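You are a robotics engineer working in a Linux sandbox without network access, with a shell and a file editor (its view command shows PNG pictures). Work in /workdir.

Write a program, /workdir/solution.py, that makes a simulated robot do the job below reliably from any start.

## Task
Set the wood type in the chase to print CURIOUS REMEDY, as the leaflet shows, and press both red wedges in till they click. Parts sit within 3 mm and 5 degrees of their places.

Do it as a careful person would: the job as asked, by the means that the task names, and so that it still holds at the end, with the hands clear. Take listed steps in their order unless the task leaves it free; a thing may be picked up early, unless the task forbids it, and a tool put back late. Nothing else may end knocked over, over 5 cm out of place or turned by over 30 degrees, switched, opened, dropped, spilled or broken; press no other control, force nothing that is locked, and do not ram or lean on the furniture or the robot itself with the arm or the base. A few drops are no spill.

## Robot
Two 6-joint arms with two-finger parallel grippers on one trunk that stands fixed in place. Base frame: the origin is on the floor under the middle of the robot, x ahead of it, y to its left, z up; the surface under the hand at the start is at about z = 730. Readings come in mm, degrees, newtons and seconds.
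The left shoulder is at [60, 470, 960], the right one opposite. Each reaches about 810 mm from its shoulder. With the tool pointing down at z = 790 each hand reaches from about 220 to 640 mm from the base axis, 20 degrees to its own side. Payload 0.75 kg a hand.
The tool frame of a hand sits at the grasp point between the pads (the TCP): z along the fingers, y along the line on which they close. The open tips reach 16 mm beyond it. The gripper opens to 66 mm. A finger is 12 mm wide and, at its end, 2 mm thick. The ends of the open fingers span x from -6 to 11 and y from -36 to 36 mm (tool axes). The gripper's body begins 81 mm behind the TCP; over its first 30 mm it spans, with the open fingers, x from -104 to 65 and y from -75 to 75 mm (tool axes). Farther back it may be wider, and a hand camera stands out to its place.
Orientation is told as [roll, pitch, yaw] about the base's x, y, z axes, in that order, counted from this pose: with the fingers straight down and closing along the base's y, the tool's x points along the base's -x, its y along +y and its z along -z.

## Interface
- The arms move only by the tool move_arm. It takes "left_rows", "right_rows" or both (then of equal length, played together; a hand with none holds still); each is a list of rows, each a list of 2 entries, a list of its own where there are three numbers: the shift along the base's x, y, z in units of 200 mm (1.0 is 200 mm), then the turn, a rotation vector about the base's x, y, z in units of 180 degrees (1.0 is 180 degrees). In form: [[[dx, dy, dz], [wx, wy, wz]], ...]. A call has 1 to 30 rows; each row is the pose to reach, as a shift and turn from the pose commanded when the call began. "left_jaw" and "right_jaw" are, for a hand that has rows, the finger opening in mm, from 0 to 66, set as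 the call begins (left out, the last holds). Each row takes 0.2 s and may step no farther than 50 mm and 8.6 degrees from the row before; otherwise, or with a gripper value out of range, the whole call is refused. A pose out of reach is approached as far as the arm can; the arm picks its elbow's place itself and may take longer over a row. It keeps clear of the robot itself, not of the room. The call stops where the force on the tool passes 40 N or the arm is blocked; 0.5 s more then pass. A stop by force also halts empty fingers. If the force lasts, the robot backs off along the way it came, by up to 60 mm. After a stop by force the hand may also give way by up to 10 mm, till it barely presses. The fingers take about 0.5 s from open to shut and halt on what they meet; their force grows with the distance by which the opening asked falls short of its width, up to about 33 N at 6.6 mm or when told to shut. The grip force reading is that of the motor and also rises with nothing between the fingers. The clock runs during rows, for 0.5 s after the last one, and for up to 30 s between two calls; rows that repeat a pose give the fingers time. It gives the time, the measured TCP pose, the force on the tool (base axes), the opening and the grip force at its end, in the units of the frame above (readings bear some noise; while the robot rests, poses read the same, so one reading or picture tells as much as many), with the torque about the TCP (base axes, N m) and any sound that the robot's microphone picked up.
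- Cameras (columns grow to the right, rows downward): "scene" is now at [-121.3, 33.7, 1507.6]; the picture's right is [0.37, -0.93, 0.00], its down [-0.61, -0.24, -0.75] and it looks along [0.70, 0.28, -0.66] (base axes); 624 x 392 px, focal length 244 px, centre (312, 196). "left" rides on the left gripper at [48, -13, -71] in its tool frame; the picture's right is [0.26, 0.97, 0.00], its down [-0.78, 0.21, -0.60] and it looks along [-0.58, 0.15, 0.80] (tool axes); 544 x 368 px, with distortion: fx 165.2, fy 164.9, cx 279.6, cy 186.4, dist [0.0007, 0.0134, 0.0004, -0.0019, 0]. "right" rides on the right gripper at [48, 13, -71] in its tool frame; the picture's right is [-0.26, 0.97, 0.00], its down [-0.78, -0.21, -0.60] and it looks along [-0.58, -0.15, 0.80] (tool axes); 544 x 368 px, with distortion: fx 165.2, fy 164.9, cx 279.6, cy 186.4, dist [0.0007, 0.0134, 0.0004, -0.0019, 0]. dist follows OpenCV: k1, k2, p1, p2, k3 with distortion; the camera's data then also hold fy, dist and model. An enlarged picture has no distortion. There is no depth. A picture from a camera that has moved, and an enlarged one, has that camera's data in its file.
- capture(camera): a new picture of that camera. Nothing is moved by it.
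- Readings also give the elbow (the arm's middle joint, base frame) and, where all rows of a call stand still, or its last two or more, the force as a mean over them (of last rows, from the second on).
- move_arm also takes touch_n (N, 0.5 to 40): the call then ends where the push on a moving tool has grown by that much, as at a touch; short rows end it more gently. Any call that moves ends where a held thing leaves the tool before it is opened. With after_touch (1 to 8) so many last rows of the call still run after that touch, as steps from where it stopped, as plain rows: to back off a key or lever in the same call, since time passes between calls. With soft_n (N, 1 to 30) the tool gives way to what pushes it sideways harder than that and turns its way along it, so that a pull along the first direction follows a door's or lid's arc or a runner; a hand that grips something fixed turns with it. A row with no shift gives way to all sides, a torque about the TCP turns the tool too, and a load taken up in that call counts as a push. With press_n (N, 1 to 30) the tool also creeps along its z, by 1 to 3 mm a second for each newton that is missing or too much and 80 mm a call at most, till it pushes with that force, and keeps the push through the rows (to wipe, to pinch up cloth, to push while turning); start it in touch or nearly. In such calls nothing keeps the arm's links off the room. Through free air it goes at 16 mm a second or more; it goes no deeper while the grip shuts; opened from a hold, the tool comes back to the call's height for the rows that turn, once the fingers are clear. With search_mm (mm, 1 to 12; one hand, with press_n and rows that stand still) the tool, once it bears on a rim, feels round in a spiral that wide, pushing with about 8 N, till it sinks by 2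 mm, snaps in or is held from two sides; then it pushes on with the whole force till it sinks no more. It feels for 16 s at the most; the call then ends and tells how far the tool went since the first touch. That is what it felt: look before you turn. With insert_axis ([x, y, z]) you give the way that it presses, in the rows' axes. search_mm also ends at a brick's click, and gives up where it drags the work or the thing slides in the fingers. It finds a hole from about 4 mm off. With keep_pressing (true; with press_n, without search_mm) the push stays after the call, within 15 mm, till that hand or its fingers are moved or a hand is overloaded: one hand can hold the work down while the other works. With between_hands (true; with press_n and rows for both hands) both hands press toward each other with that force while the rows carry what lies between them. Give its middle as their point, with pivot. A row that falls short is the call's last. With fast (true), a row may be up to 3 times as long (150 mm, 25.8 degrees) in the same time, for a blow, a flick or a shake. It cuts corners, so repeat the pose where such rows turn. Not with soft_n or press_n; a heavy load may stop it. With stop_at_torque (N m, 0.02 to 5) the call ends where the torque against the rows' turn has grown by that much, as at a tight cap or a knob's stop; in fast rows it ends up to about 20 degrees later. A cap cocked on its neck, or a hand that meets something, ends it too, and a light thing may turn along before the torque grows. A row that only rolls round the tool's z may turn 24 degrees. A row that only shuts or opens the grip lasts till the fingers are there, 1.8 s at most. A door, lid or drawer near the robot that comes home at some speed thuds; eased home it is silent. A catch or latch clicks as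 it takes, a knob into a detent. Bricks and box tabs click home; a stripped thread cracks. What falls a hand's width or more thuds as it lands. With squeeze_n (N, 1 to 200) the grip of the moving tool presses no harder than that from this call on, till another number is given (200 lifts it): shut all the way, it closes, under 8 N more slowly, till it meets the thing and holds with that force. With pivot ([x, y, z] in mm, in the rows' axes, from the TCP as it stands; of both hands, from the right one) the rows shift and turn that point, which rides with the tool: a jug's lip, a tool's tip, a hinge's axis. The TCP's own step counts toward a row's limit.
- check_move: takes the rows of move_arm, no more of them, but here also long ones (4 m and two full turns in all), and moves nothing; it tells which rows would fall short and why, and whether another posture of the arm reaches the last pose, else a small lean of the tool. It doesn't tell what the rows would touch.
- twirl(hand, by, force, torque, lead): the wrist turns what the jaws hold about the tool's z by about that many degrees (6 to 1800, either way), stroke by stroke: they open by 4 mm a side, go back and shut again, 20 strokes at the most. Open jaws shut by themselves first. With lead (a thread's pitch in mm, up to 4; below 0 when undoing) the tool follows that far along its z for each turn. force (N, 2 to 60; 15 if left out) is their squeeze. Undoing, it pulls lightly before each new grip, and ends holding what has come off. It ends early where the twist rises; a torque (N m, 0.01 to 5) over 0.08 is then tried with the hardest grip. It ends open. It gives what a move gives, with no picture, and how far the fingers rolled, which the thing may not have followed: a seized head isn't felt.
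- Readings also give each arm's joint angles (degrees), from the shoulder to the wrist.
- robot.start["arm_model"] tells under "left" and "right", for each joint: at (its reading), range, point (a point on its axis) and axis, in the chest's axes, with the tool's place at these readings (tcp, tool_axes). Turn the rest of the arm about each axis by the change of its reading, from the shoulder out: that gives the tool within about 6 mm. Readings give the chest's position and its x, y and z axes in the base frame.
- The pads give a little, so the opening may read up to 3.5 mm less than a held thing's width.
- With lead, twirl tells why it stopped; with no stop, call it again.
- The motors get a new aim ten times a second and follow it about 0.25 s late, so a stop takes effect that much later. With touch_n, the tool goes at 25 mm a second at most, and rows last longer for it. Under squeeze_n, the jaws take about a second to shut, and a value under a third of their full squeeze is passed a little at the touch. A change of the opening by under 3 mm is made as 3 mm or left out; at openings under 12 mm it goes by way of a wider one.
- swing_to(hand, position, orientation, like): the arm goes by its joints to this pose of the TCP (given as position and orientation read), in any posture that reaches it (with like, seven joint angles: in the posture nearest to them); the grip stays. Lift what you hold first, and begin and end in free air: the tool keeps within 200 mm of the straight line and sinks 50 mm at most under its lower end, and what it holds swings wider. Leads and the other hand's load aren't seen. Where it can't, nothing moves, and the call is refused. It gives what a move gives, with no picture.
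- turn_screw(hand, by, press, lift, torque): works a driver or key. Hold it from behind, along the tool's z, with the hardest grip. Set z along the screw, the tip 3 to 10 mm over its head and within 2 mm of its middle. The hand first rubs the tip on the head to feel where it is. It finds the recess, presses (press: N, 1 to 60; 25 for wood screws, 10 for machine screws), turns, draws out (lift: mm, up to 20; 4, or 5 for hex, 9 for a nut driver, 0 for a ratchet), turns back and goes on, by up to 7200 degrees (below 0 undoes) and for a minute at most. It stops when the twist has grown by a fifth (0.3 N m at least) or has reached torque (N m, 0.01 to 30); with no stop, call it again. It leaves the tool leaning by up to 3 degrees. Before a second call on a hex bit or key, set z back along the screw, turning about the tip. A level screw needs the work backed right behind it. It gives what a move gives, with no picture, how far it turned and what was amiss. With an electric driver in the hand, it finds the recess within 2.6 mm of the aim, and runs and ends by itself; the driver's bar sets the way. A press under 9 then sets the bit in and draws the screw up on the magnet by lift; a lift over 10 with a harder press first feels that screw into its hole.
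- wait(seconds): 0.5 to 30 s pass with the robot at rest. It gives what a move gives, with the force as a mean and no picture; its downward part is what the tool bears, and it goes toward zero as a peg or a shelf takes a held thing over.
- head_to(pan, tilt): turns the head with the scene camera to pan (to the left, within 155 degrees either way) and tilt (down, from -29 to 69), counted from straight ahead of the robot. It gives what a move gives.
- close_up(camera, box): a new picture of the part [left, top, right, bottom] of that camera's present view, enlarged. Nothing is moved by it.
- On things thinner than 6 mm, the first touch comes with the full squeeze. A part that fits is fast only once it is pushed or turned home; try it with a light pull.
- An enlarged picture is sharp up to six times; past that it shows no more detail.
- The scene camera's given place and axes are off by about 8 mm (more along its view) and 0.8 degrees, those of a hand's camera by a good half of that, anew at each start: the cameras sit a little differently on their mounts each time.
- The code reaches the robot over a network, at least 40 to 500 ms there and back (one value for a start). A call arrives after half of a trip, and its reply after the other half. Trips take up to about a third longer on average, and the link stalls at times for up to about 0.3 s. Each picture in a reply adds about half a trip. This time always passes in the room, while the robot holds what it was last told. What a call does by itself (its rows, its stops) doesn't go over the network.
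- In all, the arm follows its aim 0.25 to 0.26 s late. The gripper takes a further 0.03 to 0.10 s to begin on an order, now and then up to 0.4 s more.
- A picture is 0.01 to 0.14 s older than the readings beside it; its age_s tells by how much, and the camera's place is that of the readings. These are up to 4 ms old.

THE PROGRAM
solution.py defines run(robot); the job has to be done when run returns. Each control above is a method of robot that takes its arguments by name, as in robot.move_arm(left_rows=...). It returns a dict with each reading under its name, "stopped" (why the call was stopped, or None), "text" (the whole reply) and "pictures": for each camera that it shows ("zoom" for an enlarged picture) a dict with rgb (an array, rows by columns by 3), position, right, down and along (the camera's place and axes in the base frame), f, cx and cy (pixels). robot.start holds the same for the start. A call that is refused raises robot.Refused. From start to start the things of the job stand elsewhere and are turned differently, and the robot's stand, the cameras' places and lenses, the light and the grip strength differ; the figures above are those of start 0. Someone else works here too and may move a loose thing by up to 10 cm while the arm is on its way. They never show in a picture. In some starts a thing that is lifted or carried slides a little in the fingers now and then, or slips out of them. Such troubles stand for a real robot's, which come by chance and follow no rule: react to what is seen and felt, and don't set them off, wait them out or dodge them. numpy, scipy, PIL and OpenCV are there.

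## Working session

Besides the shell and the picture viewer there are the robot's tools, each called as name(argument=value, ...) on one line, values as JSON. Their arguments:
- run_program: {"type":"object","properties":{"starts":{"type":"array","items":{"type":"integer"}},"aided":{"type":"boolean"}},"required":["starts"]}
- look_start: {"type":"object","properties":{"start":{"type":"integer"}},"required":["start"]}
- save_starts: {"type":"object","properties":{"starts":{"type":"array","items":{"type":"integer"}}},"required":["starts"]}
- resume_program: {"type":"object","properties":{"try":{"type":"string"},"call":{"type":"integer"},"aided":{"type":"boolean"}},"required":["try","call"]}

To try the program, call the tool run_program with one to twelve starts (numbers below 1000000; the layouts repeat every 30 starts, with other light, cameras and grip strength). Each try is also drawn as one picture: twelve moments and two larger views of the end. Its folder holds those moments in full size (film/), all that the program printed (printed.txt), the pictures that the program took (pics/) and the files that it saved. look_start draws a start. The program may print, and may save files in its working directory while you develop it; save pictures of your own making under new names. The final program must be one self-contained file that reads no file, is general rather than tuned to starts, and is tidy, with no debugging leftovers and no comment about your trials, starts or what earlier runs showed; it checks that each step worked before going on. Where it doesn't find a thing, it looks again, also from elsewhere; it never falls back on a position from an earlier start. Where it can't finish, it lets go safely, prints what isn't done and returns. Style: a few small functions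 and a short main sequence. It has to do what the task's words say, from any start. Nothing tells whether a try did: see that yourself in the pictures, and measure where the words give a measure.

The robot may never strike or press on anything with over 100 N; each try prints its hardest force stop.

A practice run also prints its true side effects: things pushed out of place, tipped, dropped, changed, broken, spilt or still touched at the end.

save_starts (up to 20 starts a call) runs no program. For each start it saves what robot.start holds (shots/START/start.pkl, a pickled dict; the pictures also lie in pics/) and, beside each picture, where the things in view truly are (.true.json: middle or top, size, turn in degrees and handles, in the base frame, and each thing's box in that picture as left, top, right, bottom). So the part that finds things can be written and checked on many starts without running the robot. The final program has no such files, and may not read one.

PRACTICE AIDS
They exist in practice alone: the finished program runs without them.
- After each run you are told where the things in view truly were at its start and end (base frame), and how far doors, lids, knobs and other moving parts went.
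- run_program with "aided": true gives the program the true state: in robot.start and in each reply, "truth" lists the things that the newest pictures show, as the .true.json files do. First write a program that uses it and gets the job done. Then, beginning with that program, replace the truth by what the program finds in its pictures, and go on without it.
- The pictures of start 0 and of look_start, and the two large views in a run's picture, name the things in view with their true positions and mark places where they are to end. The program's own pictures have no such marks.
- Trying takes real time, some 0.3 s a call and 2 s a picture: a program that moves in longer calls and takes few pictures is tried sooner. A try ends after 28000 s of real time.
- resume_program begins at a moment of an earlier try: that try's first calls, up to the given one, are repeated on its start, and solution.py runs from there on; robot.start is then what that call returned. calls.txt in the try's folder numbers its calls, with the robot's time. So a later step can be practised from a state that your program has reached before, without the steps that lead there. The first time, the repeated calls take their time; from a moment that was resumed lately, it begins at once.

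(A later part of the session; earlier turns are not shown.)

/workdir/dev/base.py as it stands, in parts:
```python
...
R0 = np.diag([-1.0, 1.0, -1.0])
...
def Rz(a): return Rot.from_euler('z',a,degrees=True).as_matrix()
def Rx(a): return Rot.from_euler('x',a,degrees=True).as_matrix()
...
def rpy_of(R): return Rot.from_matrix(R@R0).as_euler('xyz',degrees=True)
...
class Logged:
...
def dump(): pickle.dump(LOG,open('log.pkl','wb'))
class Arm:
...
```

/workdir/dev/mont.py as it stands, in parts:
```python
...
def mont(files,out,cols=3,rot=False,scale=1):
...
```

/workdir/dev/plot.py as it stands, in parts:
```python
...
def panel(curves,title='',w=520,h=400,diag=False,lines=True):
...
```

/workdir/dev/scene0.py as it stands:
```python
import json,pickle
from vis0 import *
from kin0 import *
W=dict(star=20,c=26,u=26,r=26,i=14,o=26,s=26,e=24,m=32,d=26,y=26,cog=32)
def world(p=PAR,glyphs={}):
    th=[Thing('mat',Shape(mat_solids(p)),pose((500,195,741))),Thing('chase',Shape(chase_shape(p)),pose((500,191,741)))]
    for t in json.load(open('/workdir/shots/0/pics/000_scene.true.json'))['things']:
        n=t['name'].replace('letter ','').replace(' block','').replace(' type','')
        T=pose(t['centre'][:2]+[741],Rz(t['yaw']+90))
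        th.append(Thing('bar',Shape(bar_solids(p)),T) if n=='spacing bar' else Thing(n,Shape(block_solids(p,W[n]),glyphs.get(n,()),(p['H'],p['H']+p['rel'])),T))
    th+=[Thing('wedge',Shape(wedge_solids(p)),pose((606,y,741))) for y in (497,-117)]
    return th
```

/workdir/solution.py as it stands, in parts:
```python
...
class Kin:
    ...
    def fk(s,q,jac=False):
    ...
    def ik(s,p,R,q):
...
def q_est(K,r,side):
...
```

View /workdir/start0/pics/000_scene.png

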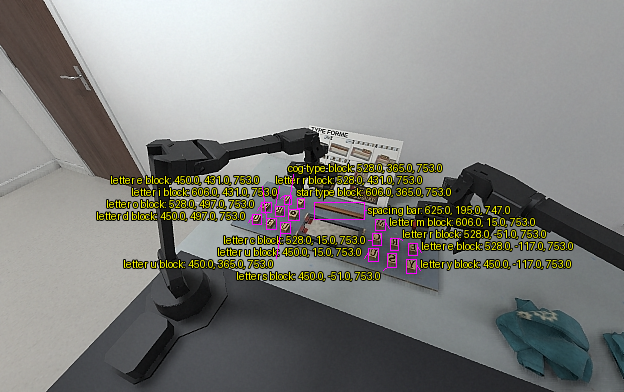

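```bash
cd /workdir && sed -n 38,60p dev/base.py; cat dev/bundle.py dev/kcal.py dev/glyphs.py dev/mont.py dev/plot.py dev/ctl.py; python3 -c "
import pickle
b=pickle.load(open('dev/bundle.pkl','rb'))
" ; ls runs/006_start0 runs/006_start0/pics | head -30
```

```text
    p=np.array(r[side+'_position']); R=rot_of(r[side+'_orientation']); el=np.array(r[side+'_elbow'])
    for it in range(2):
        pp,RR,J=K.fk(q,True)
        Rs=Rot.from_rotvec(K.ax[:2]*(q-K.q0)[:2,None]).as_matrix()
        e=K.pt[0]+Rs[0]@(K.pt[1]+Rs[1]@(K.pt[2]-K.pt[1])-K.pt[0])
        Je=np.zeros((3,6)); Je[:,:2]=(J[:3,:2].T+np.cross(J[3:,:2].T,e-pp)).T
        A=np.vstack([J[:3],57.3*J[3:],57.3*np.eye(6),Je*.5])
        b=np.r_[p-pp,57.3*Rot.from_matrix(R@RR.T).as_rotvec(),57.3*(qr-q),(el-e)*.5]
        q=q+np.linalg.lstsq(A,b,rcond=None)[0]
    return q
import cv2, pickle, time
LOG=[]
class Logged:
    def __init__(s, robot): s.robot=robot; s.start=robot.start; s.Refused=robot.Refused; LOG.append(('start',{},robot.start))
    def __getattr__(s, name):
        def f(**kw):
            r=getattr(s.robot,name)(**kw); LOG.append((name,kw,r)); return r
        return f
def dump(): pickle.dump(LOG,open('log.pkl','wb'))
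class Arm:
    def __init__(s, robot, side):
        s.robot, s.side = robot, side
        s.r = robot.start; s.K=Kin(robot.start,side)
import sys; sys.path.insert(0,'/workdir/dev')
from scene0 import *
from mont import mont
np.set_printoptions(precision=2,suppress=True,linewidth=160)
LOG=pickle.load(open('/workdir/runs/006_start0/log.pkl','rb'))
p=dict(PAR); th=world(p)
th[1].T=pose((495,195,741))
groups=[]
for i,(n,kw,r) in enumerate(LOG):
    if n=='capture': groups.append([(i,View(r['pictures'][kw['camera']]))])
    if n=='close_up': groups[-1].append((i,View(r['pictures']['zoom'])))
groups[0]=groups[0][1:]
def setT(g,T):
    for i,v in g: v.T=T.copy()
for g in groups:
    v=g[0][1]
    fit_camera(v,th,(30,25,20,14,10,6,4,3,2)); setT(g,v.T)
# wedges from the scene views
v=groups[0][0][1]; im=v.img
m=((im[...,0]>1.9*im[...,1])&(im[...,0]>90)&(im[...,2]>.7*im[...,1])).astype('u1')
n,lab,st,cen=cv2.connectedComponentsWithStats(m)
for k in range(1,n):
    if st[k,4]>30:
        d=v.rays(cen[k][None])[0]; P=v.T[:3,3]+d*(756-v.T[2,3])/d[2]; print('red',P,st[k,4])
        for t in th[-2:]:
            if abs(P[1]-t.T[1,3])<30 and abs(P[0]-t.T[0,3])<90: t.T[:2,3]=P[:2]
names='a b wall floor top nw nd fy0 fy1 fx0 fx1 ty0 ty1 tx0 tx1 H L dw barw barl barh wl ww wh wt wb'.split()
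def shapes(p):
    out=[]
    for t in th:
        so=chase_shape(p) if t.name=='chase' else bar_solids(p) if t.name=='bar' else wedge_solids(p) if t.name=='wedge' else mat_solids(p) if t.name=='mat' else block_solids(p,W[t.name])
        out.append(so)
    return out
T0=[t.T.copy() for t in th]
dc=np.zeros(4)
for outer,reach in enumerate((6,5,4,3,3,2,2,2)):
    for t,so in zip(th,shapes(p)): t.shape=Shape(so)
    dP=[]
    for nme in names:
        q=dict(p); q[nme]+=.01
        dP.append([(Shape(so,counts=t.shape.counts or None).P-t.shape.P)/.01 for t,so in zip(th,shapes(q))]) if False else None
        row=[]
        for t,so,so0 in zip(th,shapes(q),shapes(p)):
            if all(np.array_equal(a[0],b[0]) for a,b in zip(so,so0)) or not t.shape.counts: row.append(np.zeros_like(t.shape.P))
            else: row.append((Shape(so,counts=t.shape.counts).P-Shape(so0,counts=t.shape.counts).P)/.01)
        dP.append(row)
    nc=len(groups)*6; no=len(th)*3; NP=nc+no+len(names)+4
    A=np.zeros((NP,NP)); b=np.zeros(NP); allr=[]
    for gi,g in enumerate(groups):
        for i,v in g:
            S=samples(v,th)
            if len(S['P'])<5: continue
            tgt,ok=search(v,S,reach); r=((tgt-S['uv'])*S['n']).sum(1)
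            w=ok/(1+(r/(reach*.25))**2)*(.15 if LOG[i][0]=='capture' else 1)
            J=np.zeros((len(r),NP)); Jc=jac(v,S['P'],S['n'],v.T[:3,3]); J[:,gi*6:gi*6+6]=-Jc
            for k,t in enumerate(th):
                m=S['own']==k
                if not m.any(): continue
                Jo=jac(v,S['P'][m],S['n'][m],t.T[:3,3]); J[m,nc+3*k:nc+3*k+3]=Jo[:,[0,1,5]]
                for j in range(len(names)): J[m,nc+no+j]=(Jo[:,:3]*(dP[j][k][S['idx'][m]]@t.T[:3,:3].T)).sum(1)
            if LOG[i][1]['camera']!='scene':
                z=LOG[i][0]=='close_up'; J[:,NP-4+2*z:NP-2+2*z]=S['n']
            A+=J.T@(J*w[:,None]); b+=J.T@(w*r); allr.append(r[ok])
    for k,t in enumerate(th):
        s=nc+3*k; wgt=[.01,.01,.01] if t.name in('chase','wedge','mat') else [30,30,1]
        e=np.r_[T0[k][:2,3]-t.T[:2,3],100*Rot.from_matrix(T0[k][:3,:3]@t.T[:3,:3].T).as_rotvec()[2]]
        A[s:s+3,s:s+3]+=np.diag(wgt); b[s:s+3]+=wgt*e
    x=np.linalg.solve(A+1e-2*np.eye(NP),b)
    for gi,g in enumerate(groups): setT(g,moved(g[0][1].T,x[gi*6:gi*6+6]))
    for k,t in enumerate(th): a=x[nc+3*k:nc+3*k+3]; t.T=moved(t.T,np.array([a[0],a[1],0,0,0,a[2]]))
    for j,nme in enumerate(names): p[nme]+=x[nc+no+j]
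    dc+=x[-4:]
    for g in groups:
        for i,v in g:
            if LOG[i][1]['camera']!='scene': z=LOG[i][0]=='close_up'; v.c=v.c+x[NP-4+2*z:NP-2+2*z]
    print(outer,np.median(np.abs(np.concatenate(allr))),dc)
print({k:round(float(p[k]),2) for k in names})
for t in th: print(t.name,t.T[:3,3],round(np.degrees(np.arctan2(t.T[1,0],t.T[0,0])),2),end='; ')
for t,so in zip(th,shapes(p)): t.shape=Shape(so)
pickle.dump((p,th,{i:(v.T,v.c) for g in groups for i,v in g}),open('/workdir/dev/bundle.pkl','wb'))
V={i:v for g in groups for i,v in g}
mont([draw(V[i],th,1.2) for i in (6,47,38,56,81,80)],'/tmp/m.png',2)
import sys; sys.path.insert(0,'/workdir/dev')
from scene0 import *
from scipy.optimize import least_squares
np.set_printoptions(precision=2,suppress=True,linewidth=170)
LOG=pickle.load(open('/workdir/runs/006_start0/log.pkl','rb'))
p,th,VT=pickle.load(open('/workdir/dev/bundle.pkl','rb'))
st=LOG[0][2]; K=Kin(st,'left')
D=[]; qprev=K.q0
for i,(n,kw,r) in enumerate(LOG):
    if n=='move_arm' and 'left_rows' in kw:
        last=r
        q,_=K.ik(np.array(r['left_position']),rot_of(r['left_orientation']),np.radians(np.array(r['left_joint angles'])[J6]))
        qc,_=K.ik(r['cmd'][1],r['cmd'][2],q); dq=q-qprev; qprev=q
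        pp,RR,J=K.fk(q,True); J[:3]/=1000
        tau=J.T@np.r_[r['left_wrist_force'],r['left_wrist_torque']]
        0 and print(i,'move',np.degrees(dq).round(0),'cmd-q',np.degrees(qc-q),'tau',tau,'dp',r['cmd'][1]-pp)
    if n=='capture' and kw['camera']=='left':
        v=View(r['pictures']['left'])
        D.append((q,dq,qc-q,VT[i][0],v.T0,pose(*K.fk(q)),i))
D=[d for d in D if d[6] not in (68,)]
M0=inv(D[0][5])@D[0][4]; print(M0)
def tw(A,B): return np.r_[A[:3,3]-B[:3,3],100*Rot.from_matrix(A[:3,:3]@B[:3,:3].T).as_rotvec()]
def grav(q):
    pp,RR,J=K.fk(q,True); A=J[3:].T
    # rough gravity torque: masses at the wrist and the tool
    w=pp-200*RR[:,2]; g=pp-110*RR[:,2]
    out=np.zeros(6)
    for j in range(6):
        lin=lambda X: J[:3,j]+np.cross(A[j],X-pp)
        out[j]=-(lin(g)[2]*0.8+(lin(w)[2]*1.0 if j<3 else 0))/500
    return out
def model(x,d,use):
    q,dq,e=d[:3]
    qq=q+x[:6]/100+use[0]*x[18:24]/100*grav(q)+use[1]*x[24:30]/100*np.sign(e)+use[2]*x[30:36]/100*q
    return moved(np.eye(4),x[12:18]*use[3])@pose(*K.fk(qq))@M0@moved(np.eye(4),x[6:12])
for use in [(0,0,0,0),(0,0,0,1),(1,0,0,0),(0,1,0,0),(0,0,1,0),(1,1,0,0),(1,1,1,1)]:
    sig=np.r_[[5]*6,[4]*3,[1]*3,[3]*3,[1]*3,[3]*18]
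    f=lambda x: np.r_[np.concatenate([tw(model(x,d,use),d[3]) for d in D]),.2*x/sig]
    s=least_squares(f,np.zeros(36)); r=s.fun[:-36].reshape(-1,6)
    print(use,'rms',r.std(0),'\n  off',s.x[:6]*.573,'mount',s.x[6:12],'base',s.x[12:18],'\n  grav',s.x[18:24]*.573,'lash',s.x[24:30]*.573,'scale',s.x[30:36])
print(r)
import sys; sys.path.insert(0,'/workdir/dev')
from scene0 import *
from mont import mont
LOG=pickle.load(open('/workdir/runs/006_start0/log.pkl','rb'))
p,th,VT=pickle.load(open('/workdir/dev/bundle.pkl','rb'))
def vw(i):
    v=View(list(LOG[i][2]['pictures'].values())[0]); v.T,v.c=VT[i]; return v
# re-initialise the M view from its neighbour's correction
a=vw(64); b=vw(68); b.T=b.T0@inv(a.T0)@a.T; fit_camera(b,th,(8,6,4,3,2)); c=vw(69); c.T=b.T; fit_camera(c,th,(6,4,3,2),prior=.3); VT[69]=(c.T,c.c); VT[68]=(b.T,b.c)
pickle.dump((p,th,VT),open('/workdir/dev/bundle.pkl','wb'))
res=.1; ims=[]; G={}
use={'d':[11],'e':[14],'u':[17],'cog':[20],'r':[23],'o':[26],'i':[32],'star':[35],'y':[73],'s':[76],'c':[66,53],'m':[69,66]}
for name,ids in use.items():
    w=W[name]; xs=np.arange(19,-19,-res); ys=np.arange(17,-17,-res); X,Y=np.meshgrid(xs,ys,indexing='ij')
    acc=[]
    for i in ids:
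        v=vw(i)
        t=min([t for t in th if t.name==name],key=lambda t:np.linalg.norm(v.project(t.T[:3,3])-[272,185]))
        fit_camera(v,[th[0],t],(2,2),prior=.3)
        for z in (21.4,22.2,23):
            uv=v.project(app(t.T,np.stack([X,Y,np.full_like(X,z)],-1))).astype('f4')
            im=cv2.remap(v.rgb,uv[...,0],uv[...,1],cv2.INTER_CUBIC)
            r=im[...,0].astype('f4'); ins=(np.abs(X)<17)&(np.abs(Y)<w/2-1)
            lo,hi=np.percentile(r[ins],12),np.percentile(r[ins],75)
            acc.append((r-lo)/(hi-lo))
        ims.append(im[:,:,::-1].copy())
    a=np.max(acc,0); m=((cv2.GaussianBlur(a,(0,0),1.3)<(.42 if len(ids)>1 else .3))&(np.abs(X)<14.5)&(np.abs(Y)<w/2-1.9)).astype('u1')
    m=cv2.morphologyEx(m,cv2.MORPH_OPEN,np.ones((3,3)))
    cs,h=cv2.findContours(m,cv2.RETR_CCOMP,cv2.CHAIN_APPROX_NONE); loops=[]
    for c,hh in zip(cs,h[0]):
        if cv2.contourArea(c)<900: continue
        c=cv2.approxPolyDP(c,3.3,True)[:,0]; L=np.c_[19-c[:,1]*res,17-c[:,0]*res]
        area=.5*(L[:,0]*np.roll(L[:,1],-1)-L[:,1]*np.roll(L[:,0],-1)).sum()
        if (area>0)!=(hh[3]<0): L=L[::-1]
        loops.append(L)
        for k in range(len(ids)): cv2.polylines(ims[-1-k],[c],True,(0,255,0),1)
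    G[name]=loops; print(name,' | '.join(' '.join('%d,%d'%tuple(np.round(10*v)) for v in l) for l in loops))
pickle.dump(G,open('/workdir/dev/glyphs.pkl','wb'))
mont(ims,'/tmp/m.png',5,False,.9)
# board and leaflet corners from the scene picture
v=vw(5)
def hit(u,z):
    d=v.rays(np.array([u],float))[0]; return (v.T[:3,3]+d*(z-v.T[2,3])/d[2]).round(0)
for u in [(139,91),(548,156),(552,300),(59,203)]: print('board',hit(u,741))
for u in [(220,101),(430,133)]: print('leaflet foot',hit(u,730))
import sys,cv2,numpy as np
def mont(files,out,cols=3,rot=False,scale=1):
    ims=[cv2.imread(f) if isinstance(f,str) else f for f in files]
    if rot: ims=[cv2.rotate(i,cv2.ROTATE_180) for i in ims]
    if scale!=1: ims=[cv2.resize(i,None,fx=scale,fy=scale,interpolation=cv2.INTER_CUBIC if scale>1 else cv2.INTER_AREA) for i in ims]
    H=max(i.shape[0] for i in ims); W=max(i.shape[1] for i in ims)
    rows=-(-len(ims)//cols)
    m=np.zeros((rows*H,cols*W,3),np.uint8)
    for k,i in enumerate(ims):
        i=i.copy()
        if isinstance(files[k],str): cv2.putText(i,files[k].split('/')[-1][:-4],(3,14),0,0.5,(0,255,255),1)
        m[k//cols*H:k//cols*H+i.shape[0],k%cols*W:k%cols*W+i.shape[1]]=i
    cv2.imwrite(out,m)
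if __name__=='__main__':
    mont(sys.argv[5:],sys.argv[1],int(sys.argv[2]),int(sys.argv[3]),float(sys.argv[4]))
import numpy as np,cv2
CO=[(200,0,0),(0,140,0),(0,0,220),(180,0,180),(0,160,200),(90,90,90),(200,160,0)]
def panel(curves,title='',w=520,h=400,diag=False,lines=True):
    im=np.full((h,w,3),255,np.uint8); a=np.vstack(curves); lo=a.min(0); hi=a.max(0); pad=(hi-lo)*.06+1e-6; lo-=pad; hi+=pad
    f=lambda p:(int(40+(p[0]-lo[0])/(hi[0]-lo[0])*(w-45)),int(h-20-(p[1]-lo[1])/(hi[1]-lo[1])*(h-40)))
    for k in (0,1):
        st=10**np.floor(np.log10((hi[k]-lo[k])/4)); st*=min([m for m in (1,2,5,10) if (hi[k]-lo[k])/(st*m)<11])
        for v in np.arange(np.ceil(lo[k]/st)*st,hi[k],st):
            p,q=lo.copy(),hi.copy(); p[k]=q[k]=v; cv2.line(im,f(p),f(q),(215,215,215) if abs(v)>1e-9 else (120,120,120),1)
            cv2.putText(im,'%g'%round(v,4),(f(p)[0]-10,h-5) if k==0 else (0,f(p)[1]+4),0,.38,(0,0,0),1)
    if diag: m=max(lo),min(hi); cv2.line(im,f((m[0],m[0])),f((m[1],m[1])),(0,0,0),1)
    for c,col in zip(curves,CO*9):
        for i,p in enumerate(c):
            cv2.circle(im,f(p),2,col,-1)
            if i and lines: cv2.line(im,f(c[i-1]),f(p),col,1,cv2.LINE_AA)
    cv2.putText(im,title,(45,14),0,.5,(0,0,0),1); return im
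import sys; sys.path.insert(0,'/workdir/dev')
from scene0 import *
np.set_printoptions(precision=2,suppress=True,linewidth=200,formatter={'float':lambda v:'%6.2f'%v})
LOG=pickle.load(open(sys.argv[1]+'/log.pkl','rb'))
K=Kin(LOG[0][2],'left'); c=np.array([510.,180,800]); q0=None
for i,(n,kw,r) in enumerate(LOG):
    if n in('move_arm','wait'):
        if 'cmd' in r: cmd=r['cmd']
        q,_=K.ik(np.array(r['left_position']),rot_of(r['left_orientation']),np.radians(np.array(r['left_joint angles'])[J6]))
        qc,_=K.ik(cmd[1],cmd[2],q)
        print('%3d'%i,n[:1],'%5.1f'%r['time_s'],cmd[1]-c,np.array(r['left_position'])-c,np.degrees(qc-q),np.array(r['left_wrist_force']).round(0).astype(int))
runs/006_start0:
calls.txt
film
film.png
log.pkl
pics
printed.txt
solution.py

runs/006_start0/pics:
000_left.json
000_left.png
000_right.json
000_right.png
000_scene.json
000_scene.png
005_scene.json
005_scene.png
006_zoom.json
006_zoom.png
007_zoom.json
007_zoom.png
008_zoom.json
008_zoom.png
009_zoom.json
009_zoom.png
011_left.json
011_left.png
012_zoom.json
012_zoom.pngTraceback (most recent call last):
  File "<string>", line 3, in <module>
    b=pickle.load(open('dev/bundle.pkl','rb'))
ModuleNotFoundError: No module named 'vis0'
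```

```bash
cd /workdir && python3 -c "
import pickle,numpy as np,sys
sys.path.insert(0,'dev')
L=pickle.load(open('runs/006_start0/log.pkl','rb'))
for i,e in enumerate(L):
    n,a,r=e
    pics=r.get('pictures',{})
    if n=='close_up' or i<10: print(i,n,str(a)[:70],{k:(round(v['f']),np.round(v['position']).tolist()) for k,v in pics.items()})
print(L[2][2]['text'])
"

```

```text
0 start {} {'scene': (244, [-121.0, 34.0, 1508.0]), 'right': (165, [284.0, -106.0, 1090.0]), 'left': (165, [393.0, 234.0, 1050.0])}
1 move_arm {'right_rows': [[[np.float64(-0.058357142857142844), np.float64(-0.164 {}
2 move_arm {'left_rows': [[[np.float64(-0.10035714285714287), np.float64(0.144571 {}
3 head_to {'pan': 14, 'tilt': 48} {}
4 capture {'camera': 'scene'} {'scene': (244, [-124.0, 21.0, 1497.0])}
5 close_up {'camera': 'scene', 'box': [180, 116, 440, 280]} {'zoom': (583, [-124.0, 21.0, 1497.0])}
6 close_up {'camera': 'scene', 'box': [256, 169, 360, 234]} {'zoom': (1464, [-124.0, 21.0, 1497.0])}
7 close_up {'camera': 'scene', 'box': [203, 153, 307, 218]} {'zoom': (1464, [-124.0, 21.0, 1497.0])}
8 close_up {'camera': 'scene', 'box': [318, 174, 422, 239]} {'zoom': (1464, [-124.0, 21.0, 1497.0])}
9 move_arm {'left_rows': [[[np.float64(0.13857142857142857), np.float64(0.0407142 {}
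11 close_up {'camera': 'left', 'box': [189, 20, 370, 143]} {'zoom': (497, [442.0, 496.0, 888.0])}
14 close_up {'camera': 'left', 'box': [191, 18, 373, 140]} {'zoom': (495, [444.0, 428.0, 888.0])}
17 close_up {'camera': 'left', 'box': [186, 20, 368, 143]} {'zoom': (495, [441.0, 365.0, 887.0])}
20 close_up {'camera': 'left', 'box': [191, 18, 372, 141]} {'zoom': (497, [521.0, 362.0, 886.0])}
23 close_up {'camera': 'left', 'box': [188, 22, 369, 145]} {'zoom': (497, [521.0, 430.0, 878.0])}
26 close_up {'camera': 'left', 'box': [189, 21, 370, 144]} {'zoom': (497, [521.0, 496.0, 880.0])}
29 close_up {'camera': 'left', 'box': [184, 15, 365, 137]} {'zoom': (498, [606.0, 488.0, 886.0])}
32 close_up {'camera': 'left', 'box': [189, 12, 371, 135]} {'zoom': (495, [608.0, 424.0, 883.0])}
35 close_up {'camera': 'left', 'box': [182, 14, 363, 137]} {'zoom': (498, [604.0, 356.0, 883.0])}
38 close_up {'camera': 'left', 'box': [160, 35, 432, 219]} {'zoom': (333, [529.0, 247.0, 888.0])}
41 close_up {'camera': 'left', 'box': [79, 0, 468, 263]} {'zoom': (236, [507.0, 149.0, 899.0])}
44 close_up {'camera': 'left', 'box': [148, 9, 420, 193]} {'zoom': (332, [510.0, 110.0, 887.0])}
47 close_up {'camera': 'left', 'box': [132, 0, 434, 204]} {'zoom': (300, [479.0, 186.0, 958.0])}
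50 close_up {'camera': 'left', 'box': [162, 15, 434, 199]} {'zoom': (333, [480.0, 270.0, 878.0])}
53 close_up {'camera': 'left', 'box': [134, 1, 406, 185]} {'zoom': (333, [480.0, 138.0, 881.0])}
56 close_up {'camera': 'left', 'box': [143, 72, 415, 256]} {'zoom': (333, [487.0, 198.0, 852.0])}
59 close_up {'camera': 'left', 'box': [106, 14, 469, 260]} {'zoom': (251, [485.0, 287.0, 877.0])}
62 close_up {'camera': 'left', 'box': [161, 27, 433, 211]} {'zoom': (333, [483.0, 330.0, 876.0])}
65 close_up {'camera': 'left', 'box': [258, 0, 439, 123]} {'zoom': (501, [433.0, 30.0, 884.0])}
66 close_up {'camera': 'left', 'box': [209, 98, 390, 220]} {'zoom': (497, [433.0, 30.0, 884.0])}
69 close_up {'camera': 'left', 'box': [197, 62, 379, 185]} {'zoom': (494, [501.0, 52.0, 865.0])}
73 close_up {'camera': 'right', 'box': [174, 8, 356, 131]} {'zoom': (496, [431.0, -128.0, 876.0])}
76 close_up {'camera': 'right', 'box': [173, 14, 354, 136]} {'zoom': (498, [429.0, -61.0, 875.0])}
79 close_up {'camera': 'right', 'box': [173, 63, 355, 185]} {'zoom': (495, [472.0, -118.0, 870.0])}
80 close_up {'camera': 'right', 'box': [267, 33, 448, 155]} {'zoom': (501, [472.0, -118.0, 870.0])}
81 close_up {'camera': 'right', 'box': [217, 147, 353, 239]} {'zoom': (661, [472.0, -118.0, 870.0])}
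86 close_up {'camera': 'left', 'box': [170, 110, 370, 245]} {'zoom': (450, [390.0, 186.0, 863.0])}
89 close_up {'camera': 'left', 'box': [170, 110, 370, 245]} {'zoom': (450, [391.0, 185.0, 863.0])}
92 close_up {'camera': 'left', 'box': [170, 110, 370, 245]} {'zoom': (450, [391.0, 185.0, 863.0])}
95 close_up {'camera': 'left', 'box': [170, 110, 370, 245]} {'zoom': (450, [391.0, 185.0, 863.0])}
98 close_up {'camera': 'left', 'box': [170, 110, 370, 245]} {'zoom': (450, [391.0, 185.0, 863.0])}
time_s: 4.5
left_position: [301.8, 447.2, 1003.4]
left_orientation: [-0.2, -0.2, 0.1]
left_wrist_force: [6.1, -0.1, 0.1]
left_wrist_torque: [0.08, -0.23, 0.02]
left_finger_gap: 66.0
left_grasp_force: 0.0
left_joint angles: [5.2, -21.0, 0.0, 122.2, 0.1, 78.7, 5.2]
left_elbow: [8.0, 474.9, 1261.0]
right_position: [250.3, -349.8, 1006.0]
right_orientation: [0.4, -0.2, -0.1]
right_wrist_force: [6.4, 3.8, 1.6]
right_wrist_torque: [0.01, -0.16, 0.01]
right_finger_gap: 66.0
right_grasp_force: 0.0
right_joint angles: [32.0, -24.8, 0.0, 124.7, 0.3, 79.8, 32.1]
right_elbow: [-1.1, -507.9, 1256.9]
left joints allow a turn about the tool's z of: [180.0, -170.0]
chest position: [0.1, 0.0, 960.1]
chest axes: [[1.0, 0.0, 0.0], [0.0, 1.0, 0.0], [0.0, 0.0, 1.0]]
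head pan, tilt: [21.5, 41.2]
```

```bash
cd /workdir && python3 -c "
import pickle,sys
sys.path.insert(0,'dev')
from mont import mont
L=pickle.load(open('runs/006_start0/log.pkl','rb'))
g=lambda i:list(L[i][2]['pictures'].values())[0]['rgb'][:,:,::-1].copy()
mont([g(i) for i in (4,5,6,7,8,47)],'/tmp/m.png',2)
mont([g(i) for i in (85,86,91,92,97,98)],'/tmp/m2.png',2)
"; ls runs/010_start0/pics runs/004_start0/pics runs/005_start0/pics
```

```text
runs/004_start0/pics:
000_left.json
000_left.png
000_right.json
000_right.png
000_scene.json
000_scene.png
003_scene.json
003_scene.png
004_zoom.json
004_zoom.png
005_zoom.json
005_zoom.png
006_zoom.json
006_zoom.png
007_zoom.json
007_zoom.png
009_left.json
009_left.png
010_zoom.json
010_zoom.png
013_left.json
013_left.png
014_zoom.json
014_zoom.png

runs/005_start0/pics:
000_left.json
000_left.png
000_right.json
000_right.png
000_scene.json
000_scene.png
003_left.json
003_left.png
004_zoom.json
004_zoom.png
007_left.json
007_left.png
008_zoom.json
008_zoom.png
010_left.json
010_left.png
011_zoom.json
011_zoom.png
013_left.json
013_left.png
014_zoom.json
014_zoom.png
017_left.json
017_left.png
018_zoom.json
018_zoom.png
020_left.json
020_left.png
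021_zoom.json
021_zoom.png
025_left.json
025_left.png
026_zoom.json
026_zoom.png
031_left.json
031_left.png
032_zoom.json
032_zoom.png
037_left.json
037_left.png
038_zoom.json
038_zoom.png
041_left.json
041_left.png
042_zoom.json
042_zoom.png
044_left.json
044_left.png

runs/010_start0/pics:
000_left.json
000_left.png
000_right.json
000_right.png
000_scene.json
000_scene.png
003_scene.json
003_scene.png
005_zoom.json
005_zoom.png
006_zoom.json
006_zoom.png
008_zoom.json
008_zoom.png
009_zoom.json
009_zoom.png
012_zoom.json
012_zoom.png
013_zoom.json
013_zoom.png
014_zoom.json
014_zoom.png
015_zoom.json
015_zoom.png
018_zoom.json
018_zoom.png
019_zoom.json
019_zoom.png
```

View /tmp/m.png

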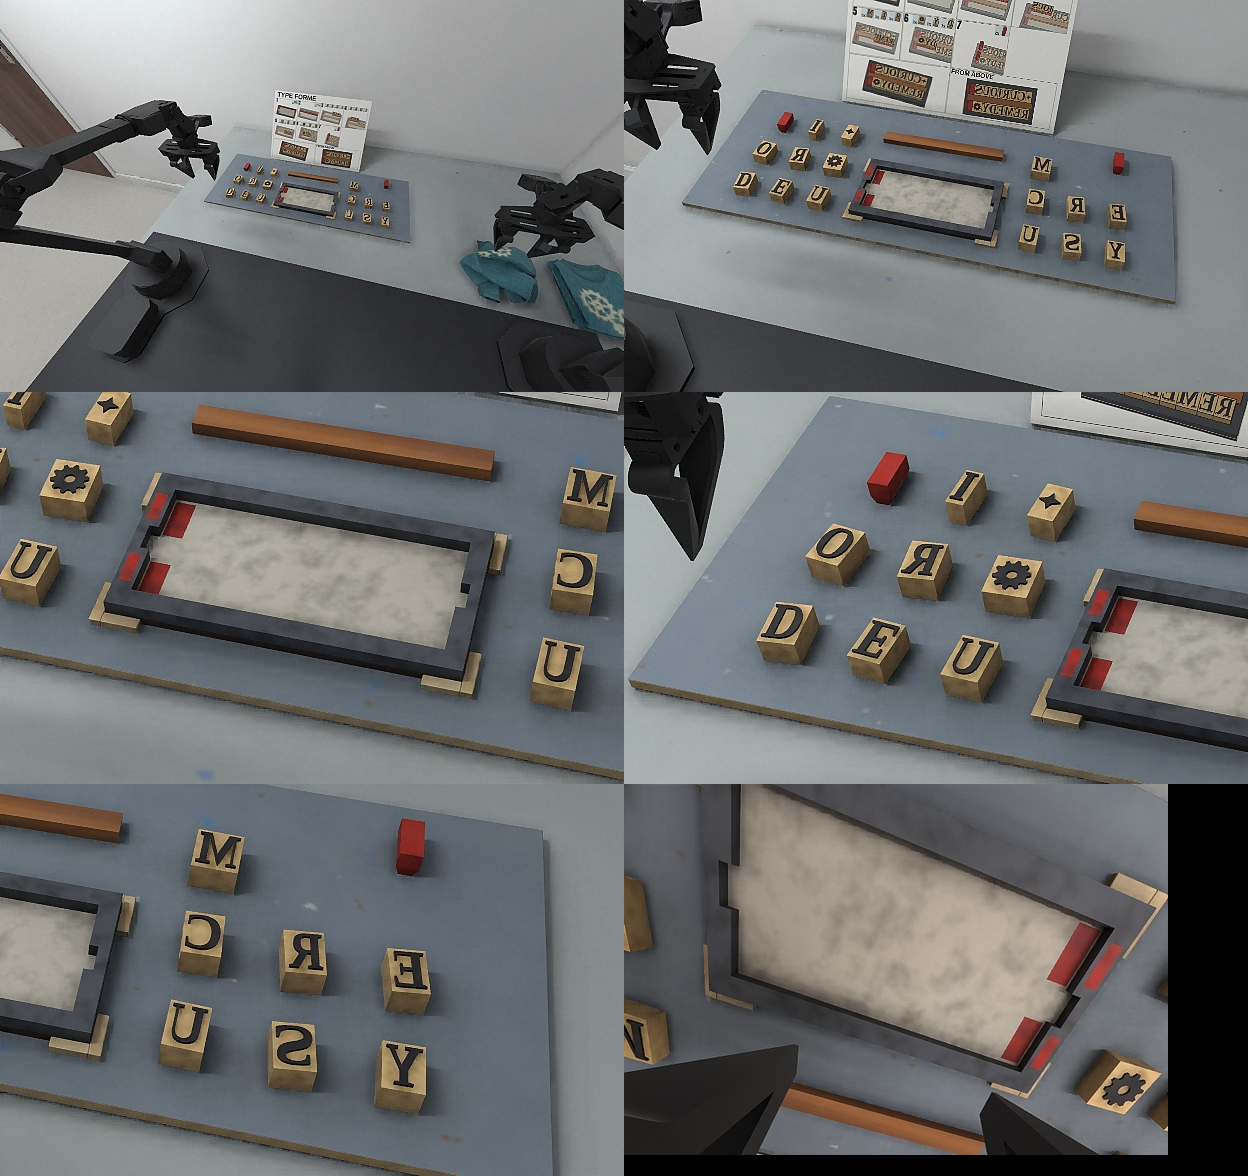

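View /tmp/m2.png

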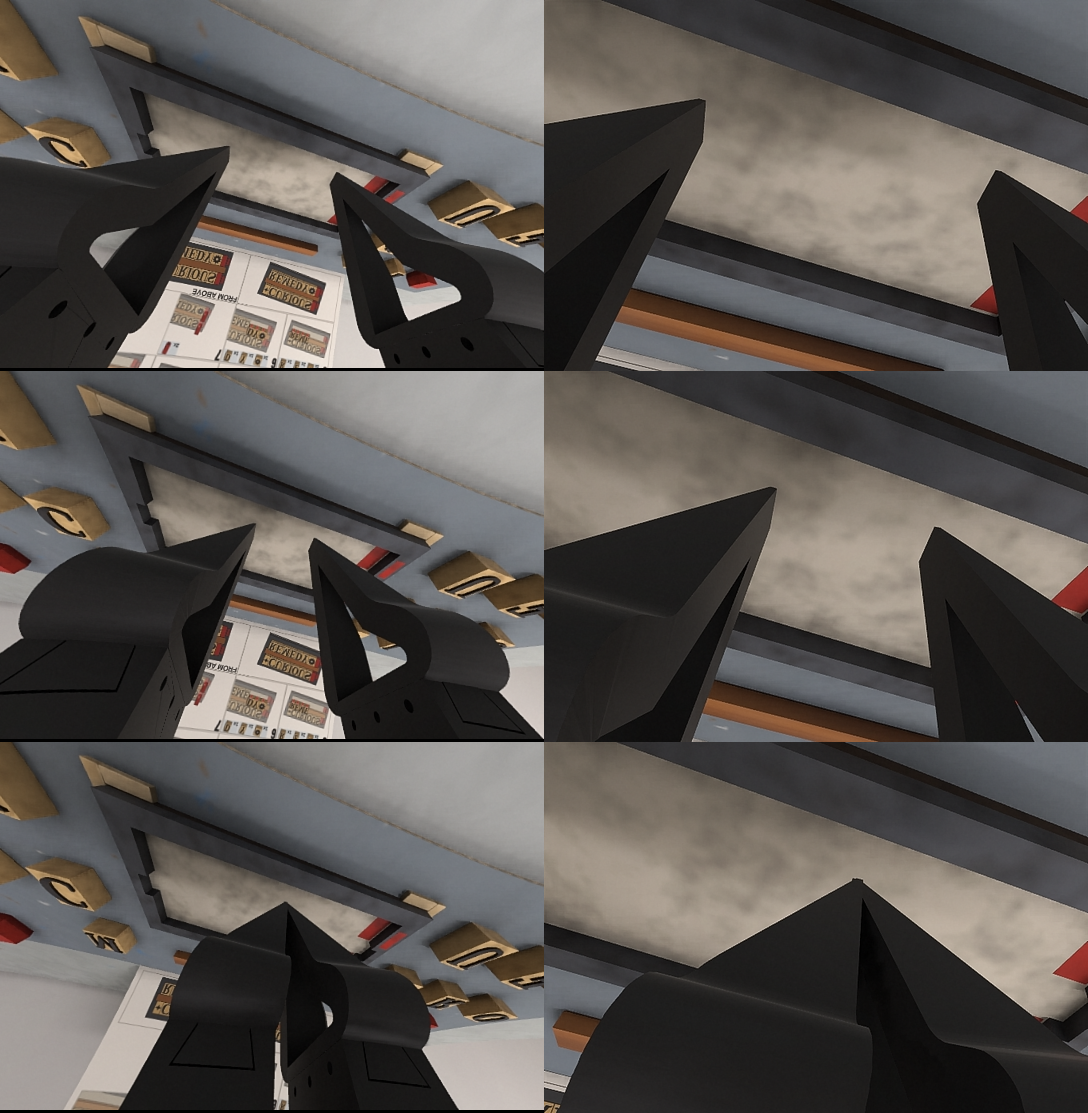

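```bash
cd /workdir && cat runs/008_start0/solution.py | tail -n 40; cat > dev/stiff.py <<'E'
import sys; sys.path.insert(0,'/workdir/dev')
from scene0 import *
from plot import panel
from mont import mont
np.set_printoptions(precision=3,suppress=True,linewidth=200)
D=[]
for run in ('007_start0','008_start0','008_start1','008_start2','006_start0'):
    LOG=pickle.load(open('/workdir/runs/'+run+'/log.pkl','rb'))
    K=Kin(LOG[0][2],'left'); d=[]; cmd=None
    for n,kw,r in LOG:
        if n=='move_arm' and 'cmd' in r and r['cmd'][0]=='left':
            cmd=r['cmd']; q=q_est(K,r,'left'); qc,_=K.ik(cmd[1],cmd[2],q)
            p,R,J=K.fk(q,True); J[:3]/=1000
            d.append(np.r_[q,qc-q,J.T@np.r_[r['left_wrist_force'],r['left_wrist_torque']]])
    D.append(np.array(d)); print(run,len(d))
mont([panel([np.c_[np.degrees(d[:,6+j]),d[:,12+j]] for d in D],'j%d'%(j+1),lines=False) for j in range(6)],'/tmp/m.png',3)
E
python3 dev/stiff.py
```

```text
    def q(s): return np.radians(np.array(s.r[s.side+'_joint angles'])[J6])
    def go(s, p, R=None, jaw=None, step=40, hold=1, **kw):
        p = np.array(p, float); R = s.cR if R is None else R
        q,e=s.K.ik(p,R,s.q)
        if e>0.5: print('UNREACHABLE',p,e); return s.r
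        d = p - s.cp; w = Rot.from_matrix(R @ s.cR.T).as_rotvec(degrees=True)
        n = int(max(1, np.ceil(np.linalg.norm(d)/step), np.ceil(np.linalg.norm(w)/8)))
        rows = [[list(d*k/n/200), list(w*k/n/180)] for k in range(1, n+1)]
        rows += [rows[-1]]*hold
        a = {s.side+'_rows': rows}
        if jaw is not None: a[s.side+'_jaw'] = jaw
        s.r = s.robot.move_arm(**a, **kw)
        s.cp, s.cR = p, R
        s.r['cmd']=(s.side,p,R)
        if s.r['stopped']: print('stopped',s.r['stopped'])
        return s.r
def proj(pic, P):
    d = np.array(P, float)-pic['position']
    return np.array([pic['cx']+pic['f']*d@pic['right']/(d@pic['along']), pic['cy']+pic['f']*d@pic['down']/(d@pic['along'])])
def zoom_at(robot, cam, pic, P, z):
    c = proj(pic,P); H,W = pic['rgb'].shape[:2]
    w,h = W/z/2, H/z/2
    c = np.clip(c,[w,h],[W-w,H-h])
    return robot.close_up(camera=cam, box=[int(round(v)) for v in (c[0]-w,c[1]-h,c[0]+w,c[1]+h)])
def run(robot):
    robot=Logged(robot)
    L = Arm(robot,'left'); L.cR=R0.copy()
    R=Rx(-10)@Rz(90)@R0
    c=np.array([510.,180,810])
    L.go(c+[0,0,60],R)
    L.r=robot.swing_to(hand='left',position=list(c+[0,0,40]),orientation=list(rpy_of(R)))
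    L.cp=c+[0,0,40]; L.r['cmd']=('left',L.cp,R)
    print(L.r['text'])
    L.go(c,R)
    q0,_=L.K.ik(c,R,L.q)
    for j,st,n in [(0,.1,7),(1,.25,7),(2,.25,7),(3,.2,6),(4,.15,7),(5,.2,6)]:
        for v in list(np.arange(1,n+1))+list(np.arange(n-1,-n-1,-1))+list(np.arange(-n+1,1)):
            q=q0.copy(); q[j]+=np.radians(v*st)
            r=L.go(*L.K.fk(q),hold=0); r['j']=j; r['qc']=q
    dump()
007_start0 96
008_start0 162
008_start1 162
008_start2 162
006_start0 28
```

View /tmp/m.png

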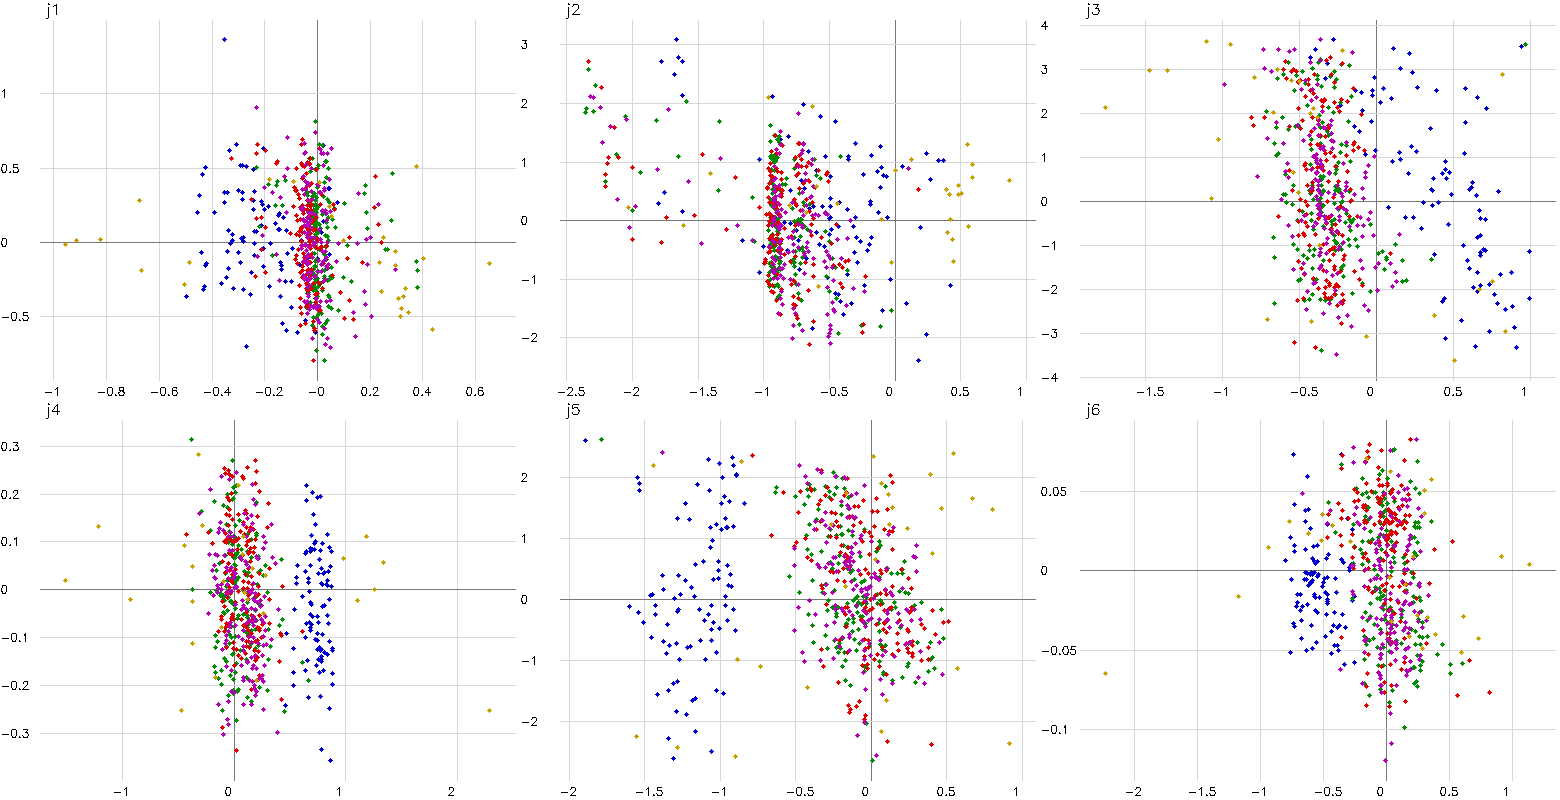

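```bash
cd /workdir && cat dev/ctl2.py && cat > dev/ctl3.py <<'E'
import sys; sys.path.insert(0,'/workdir/dev')
from scene0 import *
from plot import panel
from mont import mont
P=[[] for j in range(6)]
for run in ('008_start0','008_start1','008_start2'):
    LOG=pickle.load(open('/workdir/runs/'+run+'/log.pkl','rb')); K=Kin(LOG[0][2],'left')
    for j in range(6):
        d=np.degrees(np.array([(r['qc'][j],q_est(K,r,'left')[j]) for n,kw,r in LOG if r.get('j')==j]))
        P[j].append(d-d[-1,0])
mont([panel(P[j],'j%d'%(j+1),diag=True,w=440,h=340) for j in range(6)],'/tmp/m.png',3)
E
python3 dev/ctl3.py
```

```text
import sys; sys.path.insert(0,'/workdir/dev')
from scene0 import *
from plot import panel
from mont import mont
C=[[] for j in range(6)]
for k,run in enumerate(sys.argv[1:]):
    LOG=pickle.load(open(run+'/log.pkl','rb')); K=Kin(LOG[0][2],'left')
    D=[(r['j'],r['qc'],q_est(K,r,'left')) for n,kw,r in LOG if 'j' in r]
    q0=D[-1][1]
    for j in range(6): C[j].append(np.degrees([(d[1][j]-q0[j],d[2][j]-q0[j]) for d in D if d[0]==j]))
mont([panel(C[j],f'j{j+1}',diag=True) for j in range(6)],'/tmp/m.png',3)
```

View /tmp/m.png

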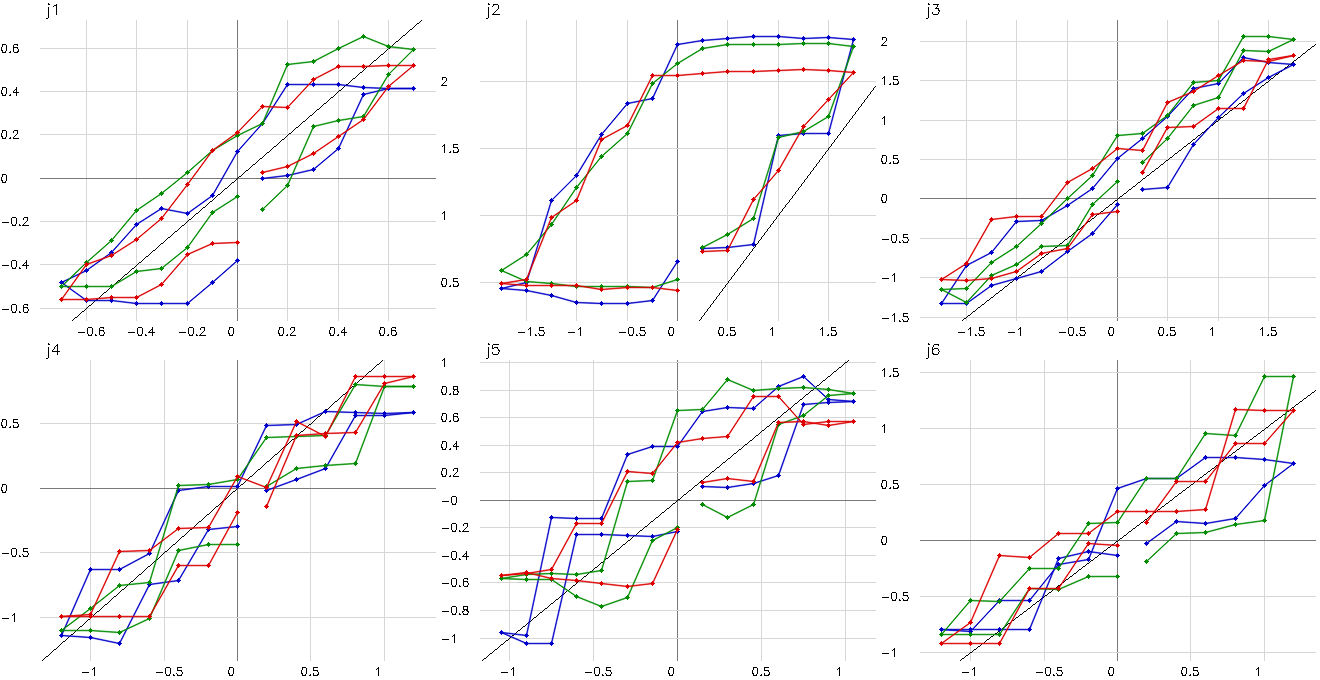

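```bash
cd /workdir && cat dev/base.py > solution.py && cat >> solution.py <<'E'
def play(L,qs,tag):
    rows=[]
    for q in qs:
        p,R=L.K.fk(q); rows.append([list((p-L.cp)/200),list(Rot.from_matrix(R@L.cR.T).as_rotvec()/np.pi)])
    L.r=L.robot.move_arm(**{L.side+'_rows':rows}); L.cp,L.cR=p,R
    L.r['qc']=qs[-1]; L.r['tag']=tag; L.r['side']=L.side
    if L.r['stopped']: print('stopped',L.r['stopped'])
def anchor(L,p,R):
    L.r=L.robot.swing_to(hand=L.side,position=list(p),orientation=list(rpy_of(R))); L.cp,L.cR=np.array(p,float),R
def run(robot):
    robot=Logged(robot)
    L = Arm(robot,'left')
    R=Rx(-10)@Rz(-90)@R0
    c=np.array([510.,180,820])
    anchor(L,c,R)
    q0,_=L.K.ik(c,R,L.q); d=np.radians([1,-2.5,-1.5,1.5,1.5,1.5])
    for k in range(8):
        play(L,[q0+d],'away'); play(L,[q0],'step')
    for k in range(8):
        play(L,[q0+d],'away'); play(L,[q0+d*t for t in np.linspace(1,0,11)[1:]],'slow')
    for k in range(8):
        play(L,[q0+d],'away'); play(L,[q0+np.radians([.4,1.5,.6,.6,.7,.6])*t*(-1)**i for i,t in enumerate(np.linspace(1,0,12))],'dither')
    for k in range(10):
        L.r=robot.wait(seconds=1); L.r['qc']=q0; L.r['tag']='wait'; L.r['side']='left'
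    for k in range(10): play(L,[q0]*5,'still')
    rng=np.random.default_rng(0)
    for side in ('left','right'):
        A=L if side=='left' else Arm(robot,'right'); s=1 if side=='left' else -1
        for x,y,z,lean,yaw in [(300,450,900,0,0),(450,480,810,0,-90),(600,430,810,0,-90),(450,200,810,0,-90),(520,110,810,15,-90),(440,20,810,20,-90),(560,40,810,38,-60),(350,250,810,0,90),(600,250,850,20,0)]:
            R=Rx(-lean*s)@Rz(yaw*s)@R0; p=np.array([x,y*s,z],float)
            q,e=A.K.ik(p,R,np.radians([s*-20,20,60,0,80,s*(yaw-20)]))
            if e>.5: print('skip',x,y); continue
            anchor(A,p,R); q,e=A.K.ik(p,R,A.q)
            for k in range(6):
                sg=(-1)**k; d=np.radians([1,3,1.5,1.5,1.5,1.5])*sg
                play(A,[q+d*.5,q+d],'away'); play(A,[q+d*t for t in (.6,.3,.1,0)],'pose%d'%sg)
        anchor(A,[300,450*s,1000],R0)
    dump()
E
cat > dev/ctl4.py <<'E'
import sys; sys.path.insert(0,'/workdir/dev')
from scene0 import *
np.set_printoptions(precision=2,suppress=True,linewidth=200,formatter={'float':lambda v:'%6.2f'%v})
for run in sys.argv[1:]:
    LOG=pickle.load(open(run+'/log.pkl','rb')); K={s:Kin(LOG[0][2],s) for s in ('left','right')}
    for tag in ('step','slow','dither','wait','still'):
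        E=np.array([np.r_[np.degrees(q_est(K['left'],r,'left')-r['qc']),np.array(r['left_position'])-[510,180,820]] for n,kw,r in LOG if r.get('tag')==tag])
        print('%-7s'%tag,E.mean(0),E.std(0))
    D=[r for n,kw,r in LOG if r.get('tag','').startswith('pose')]
    for i in range(0,len(D),6):
        s=D[i]['side']; E=np.degrees([q_est(K[s],r,s)-r['qc'] for r in D[i:i+6]]); a,b=E[0::2].mean(0),E[1::2].mean(0)
        print(s[0],np.degrees(D[i]['qc']).round().astype(int),'sag',(a+b)/2,'fr',(a-b)/2)
E
```

```text
(no output)
```

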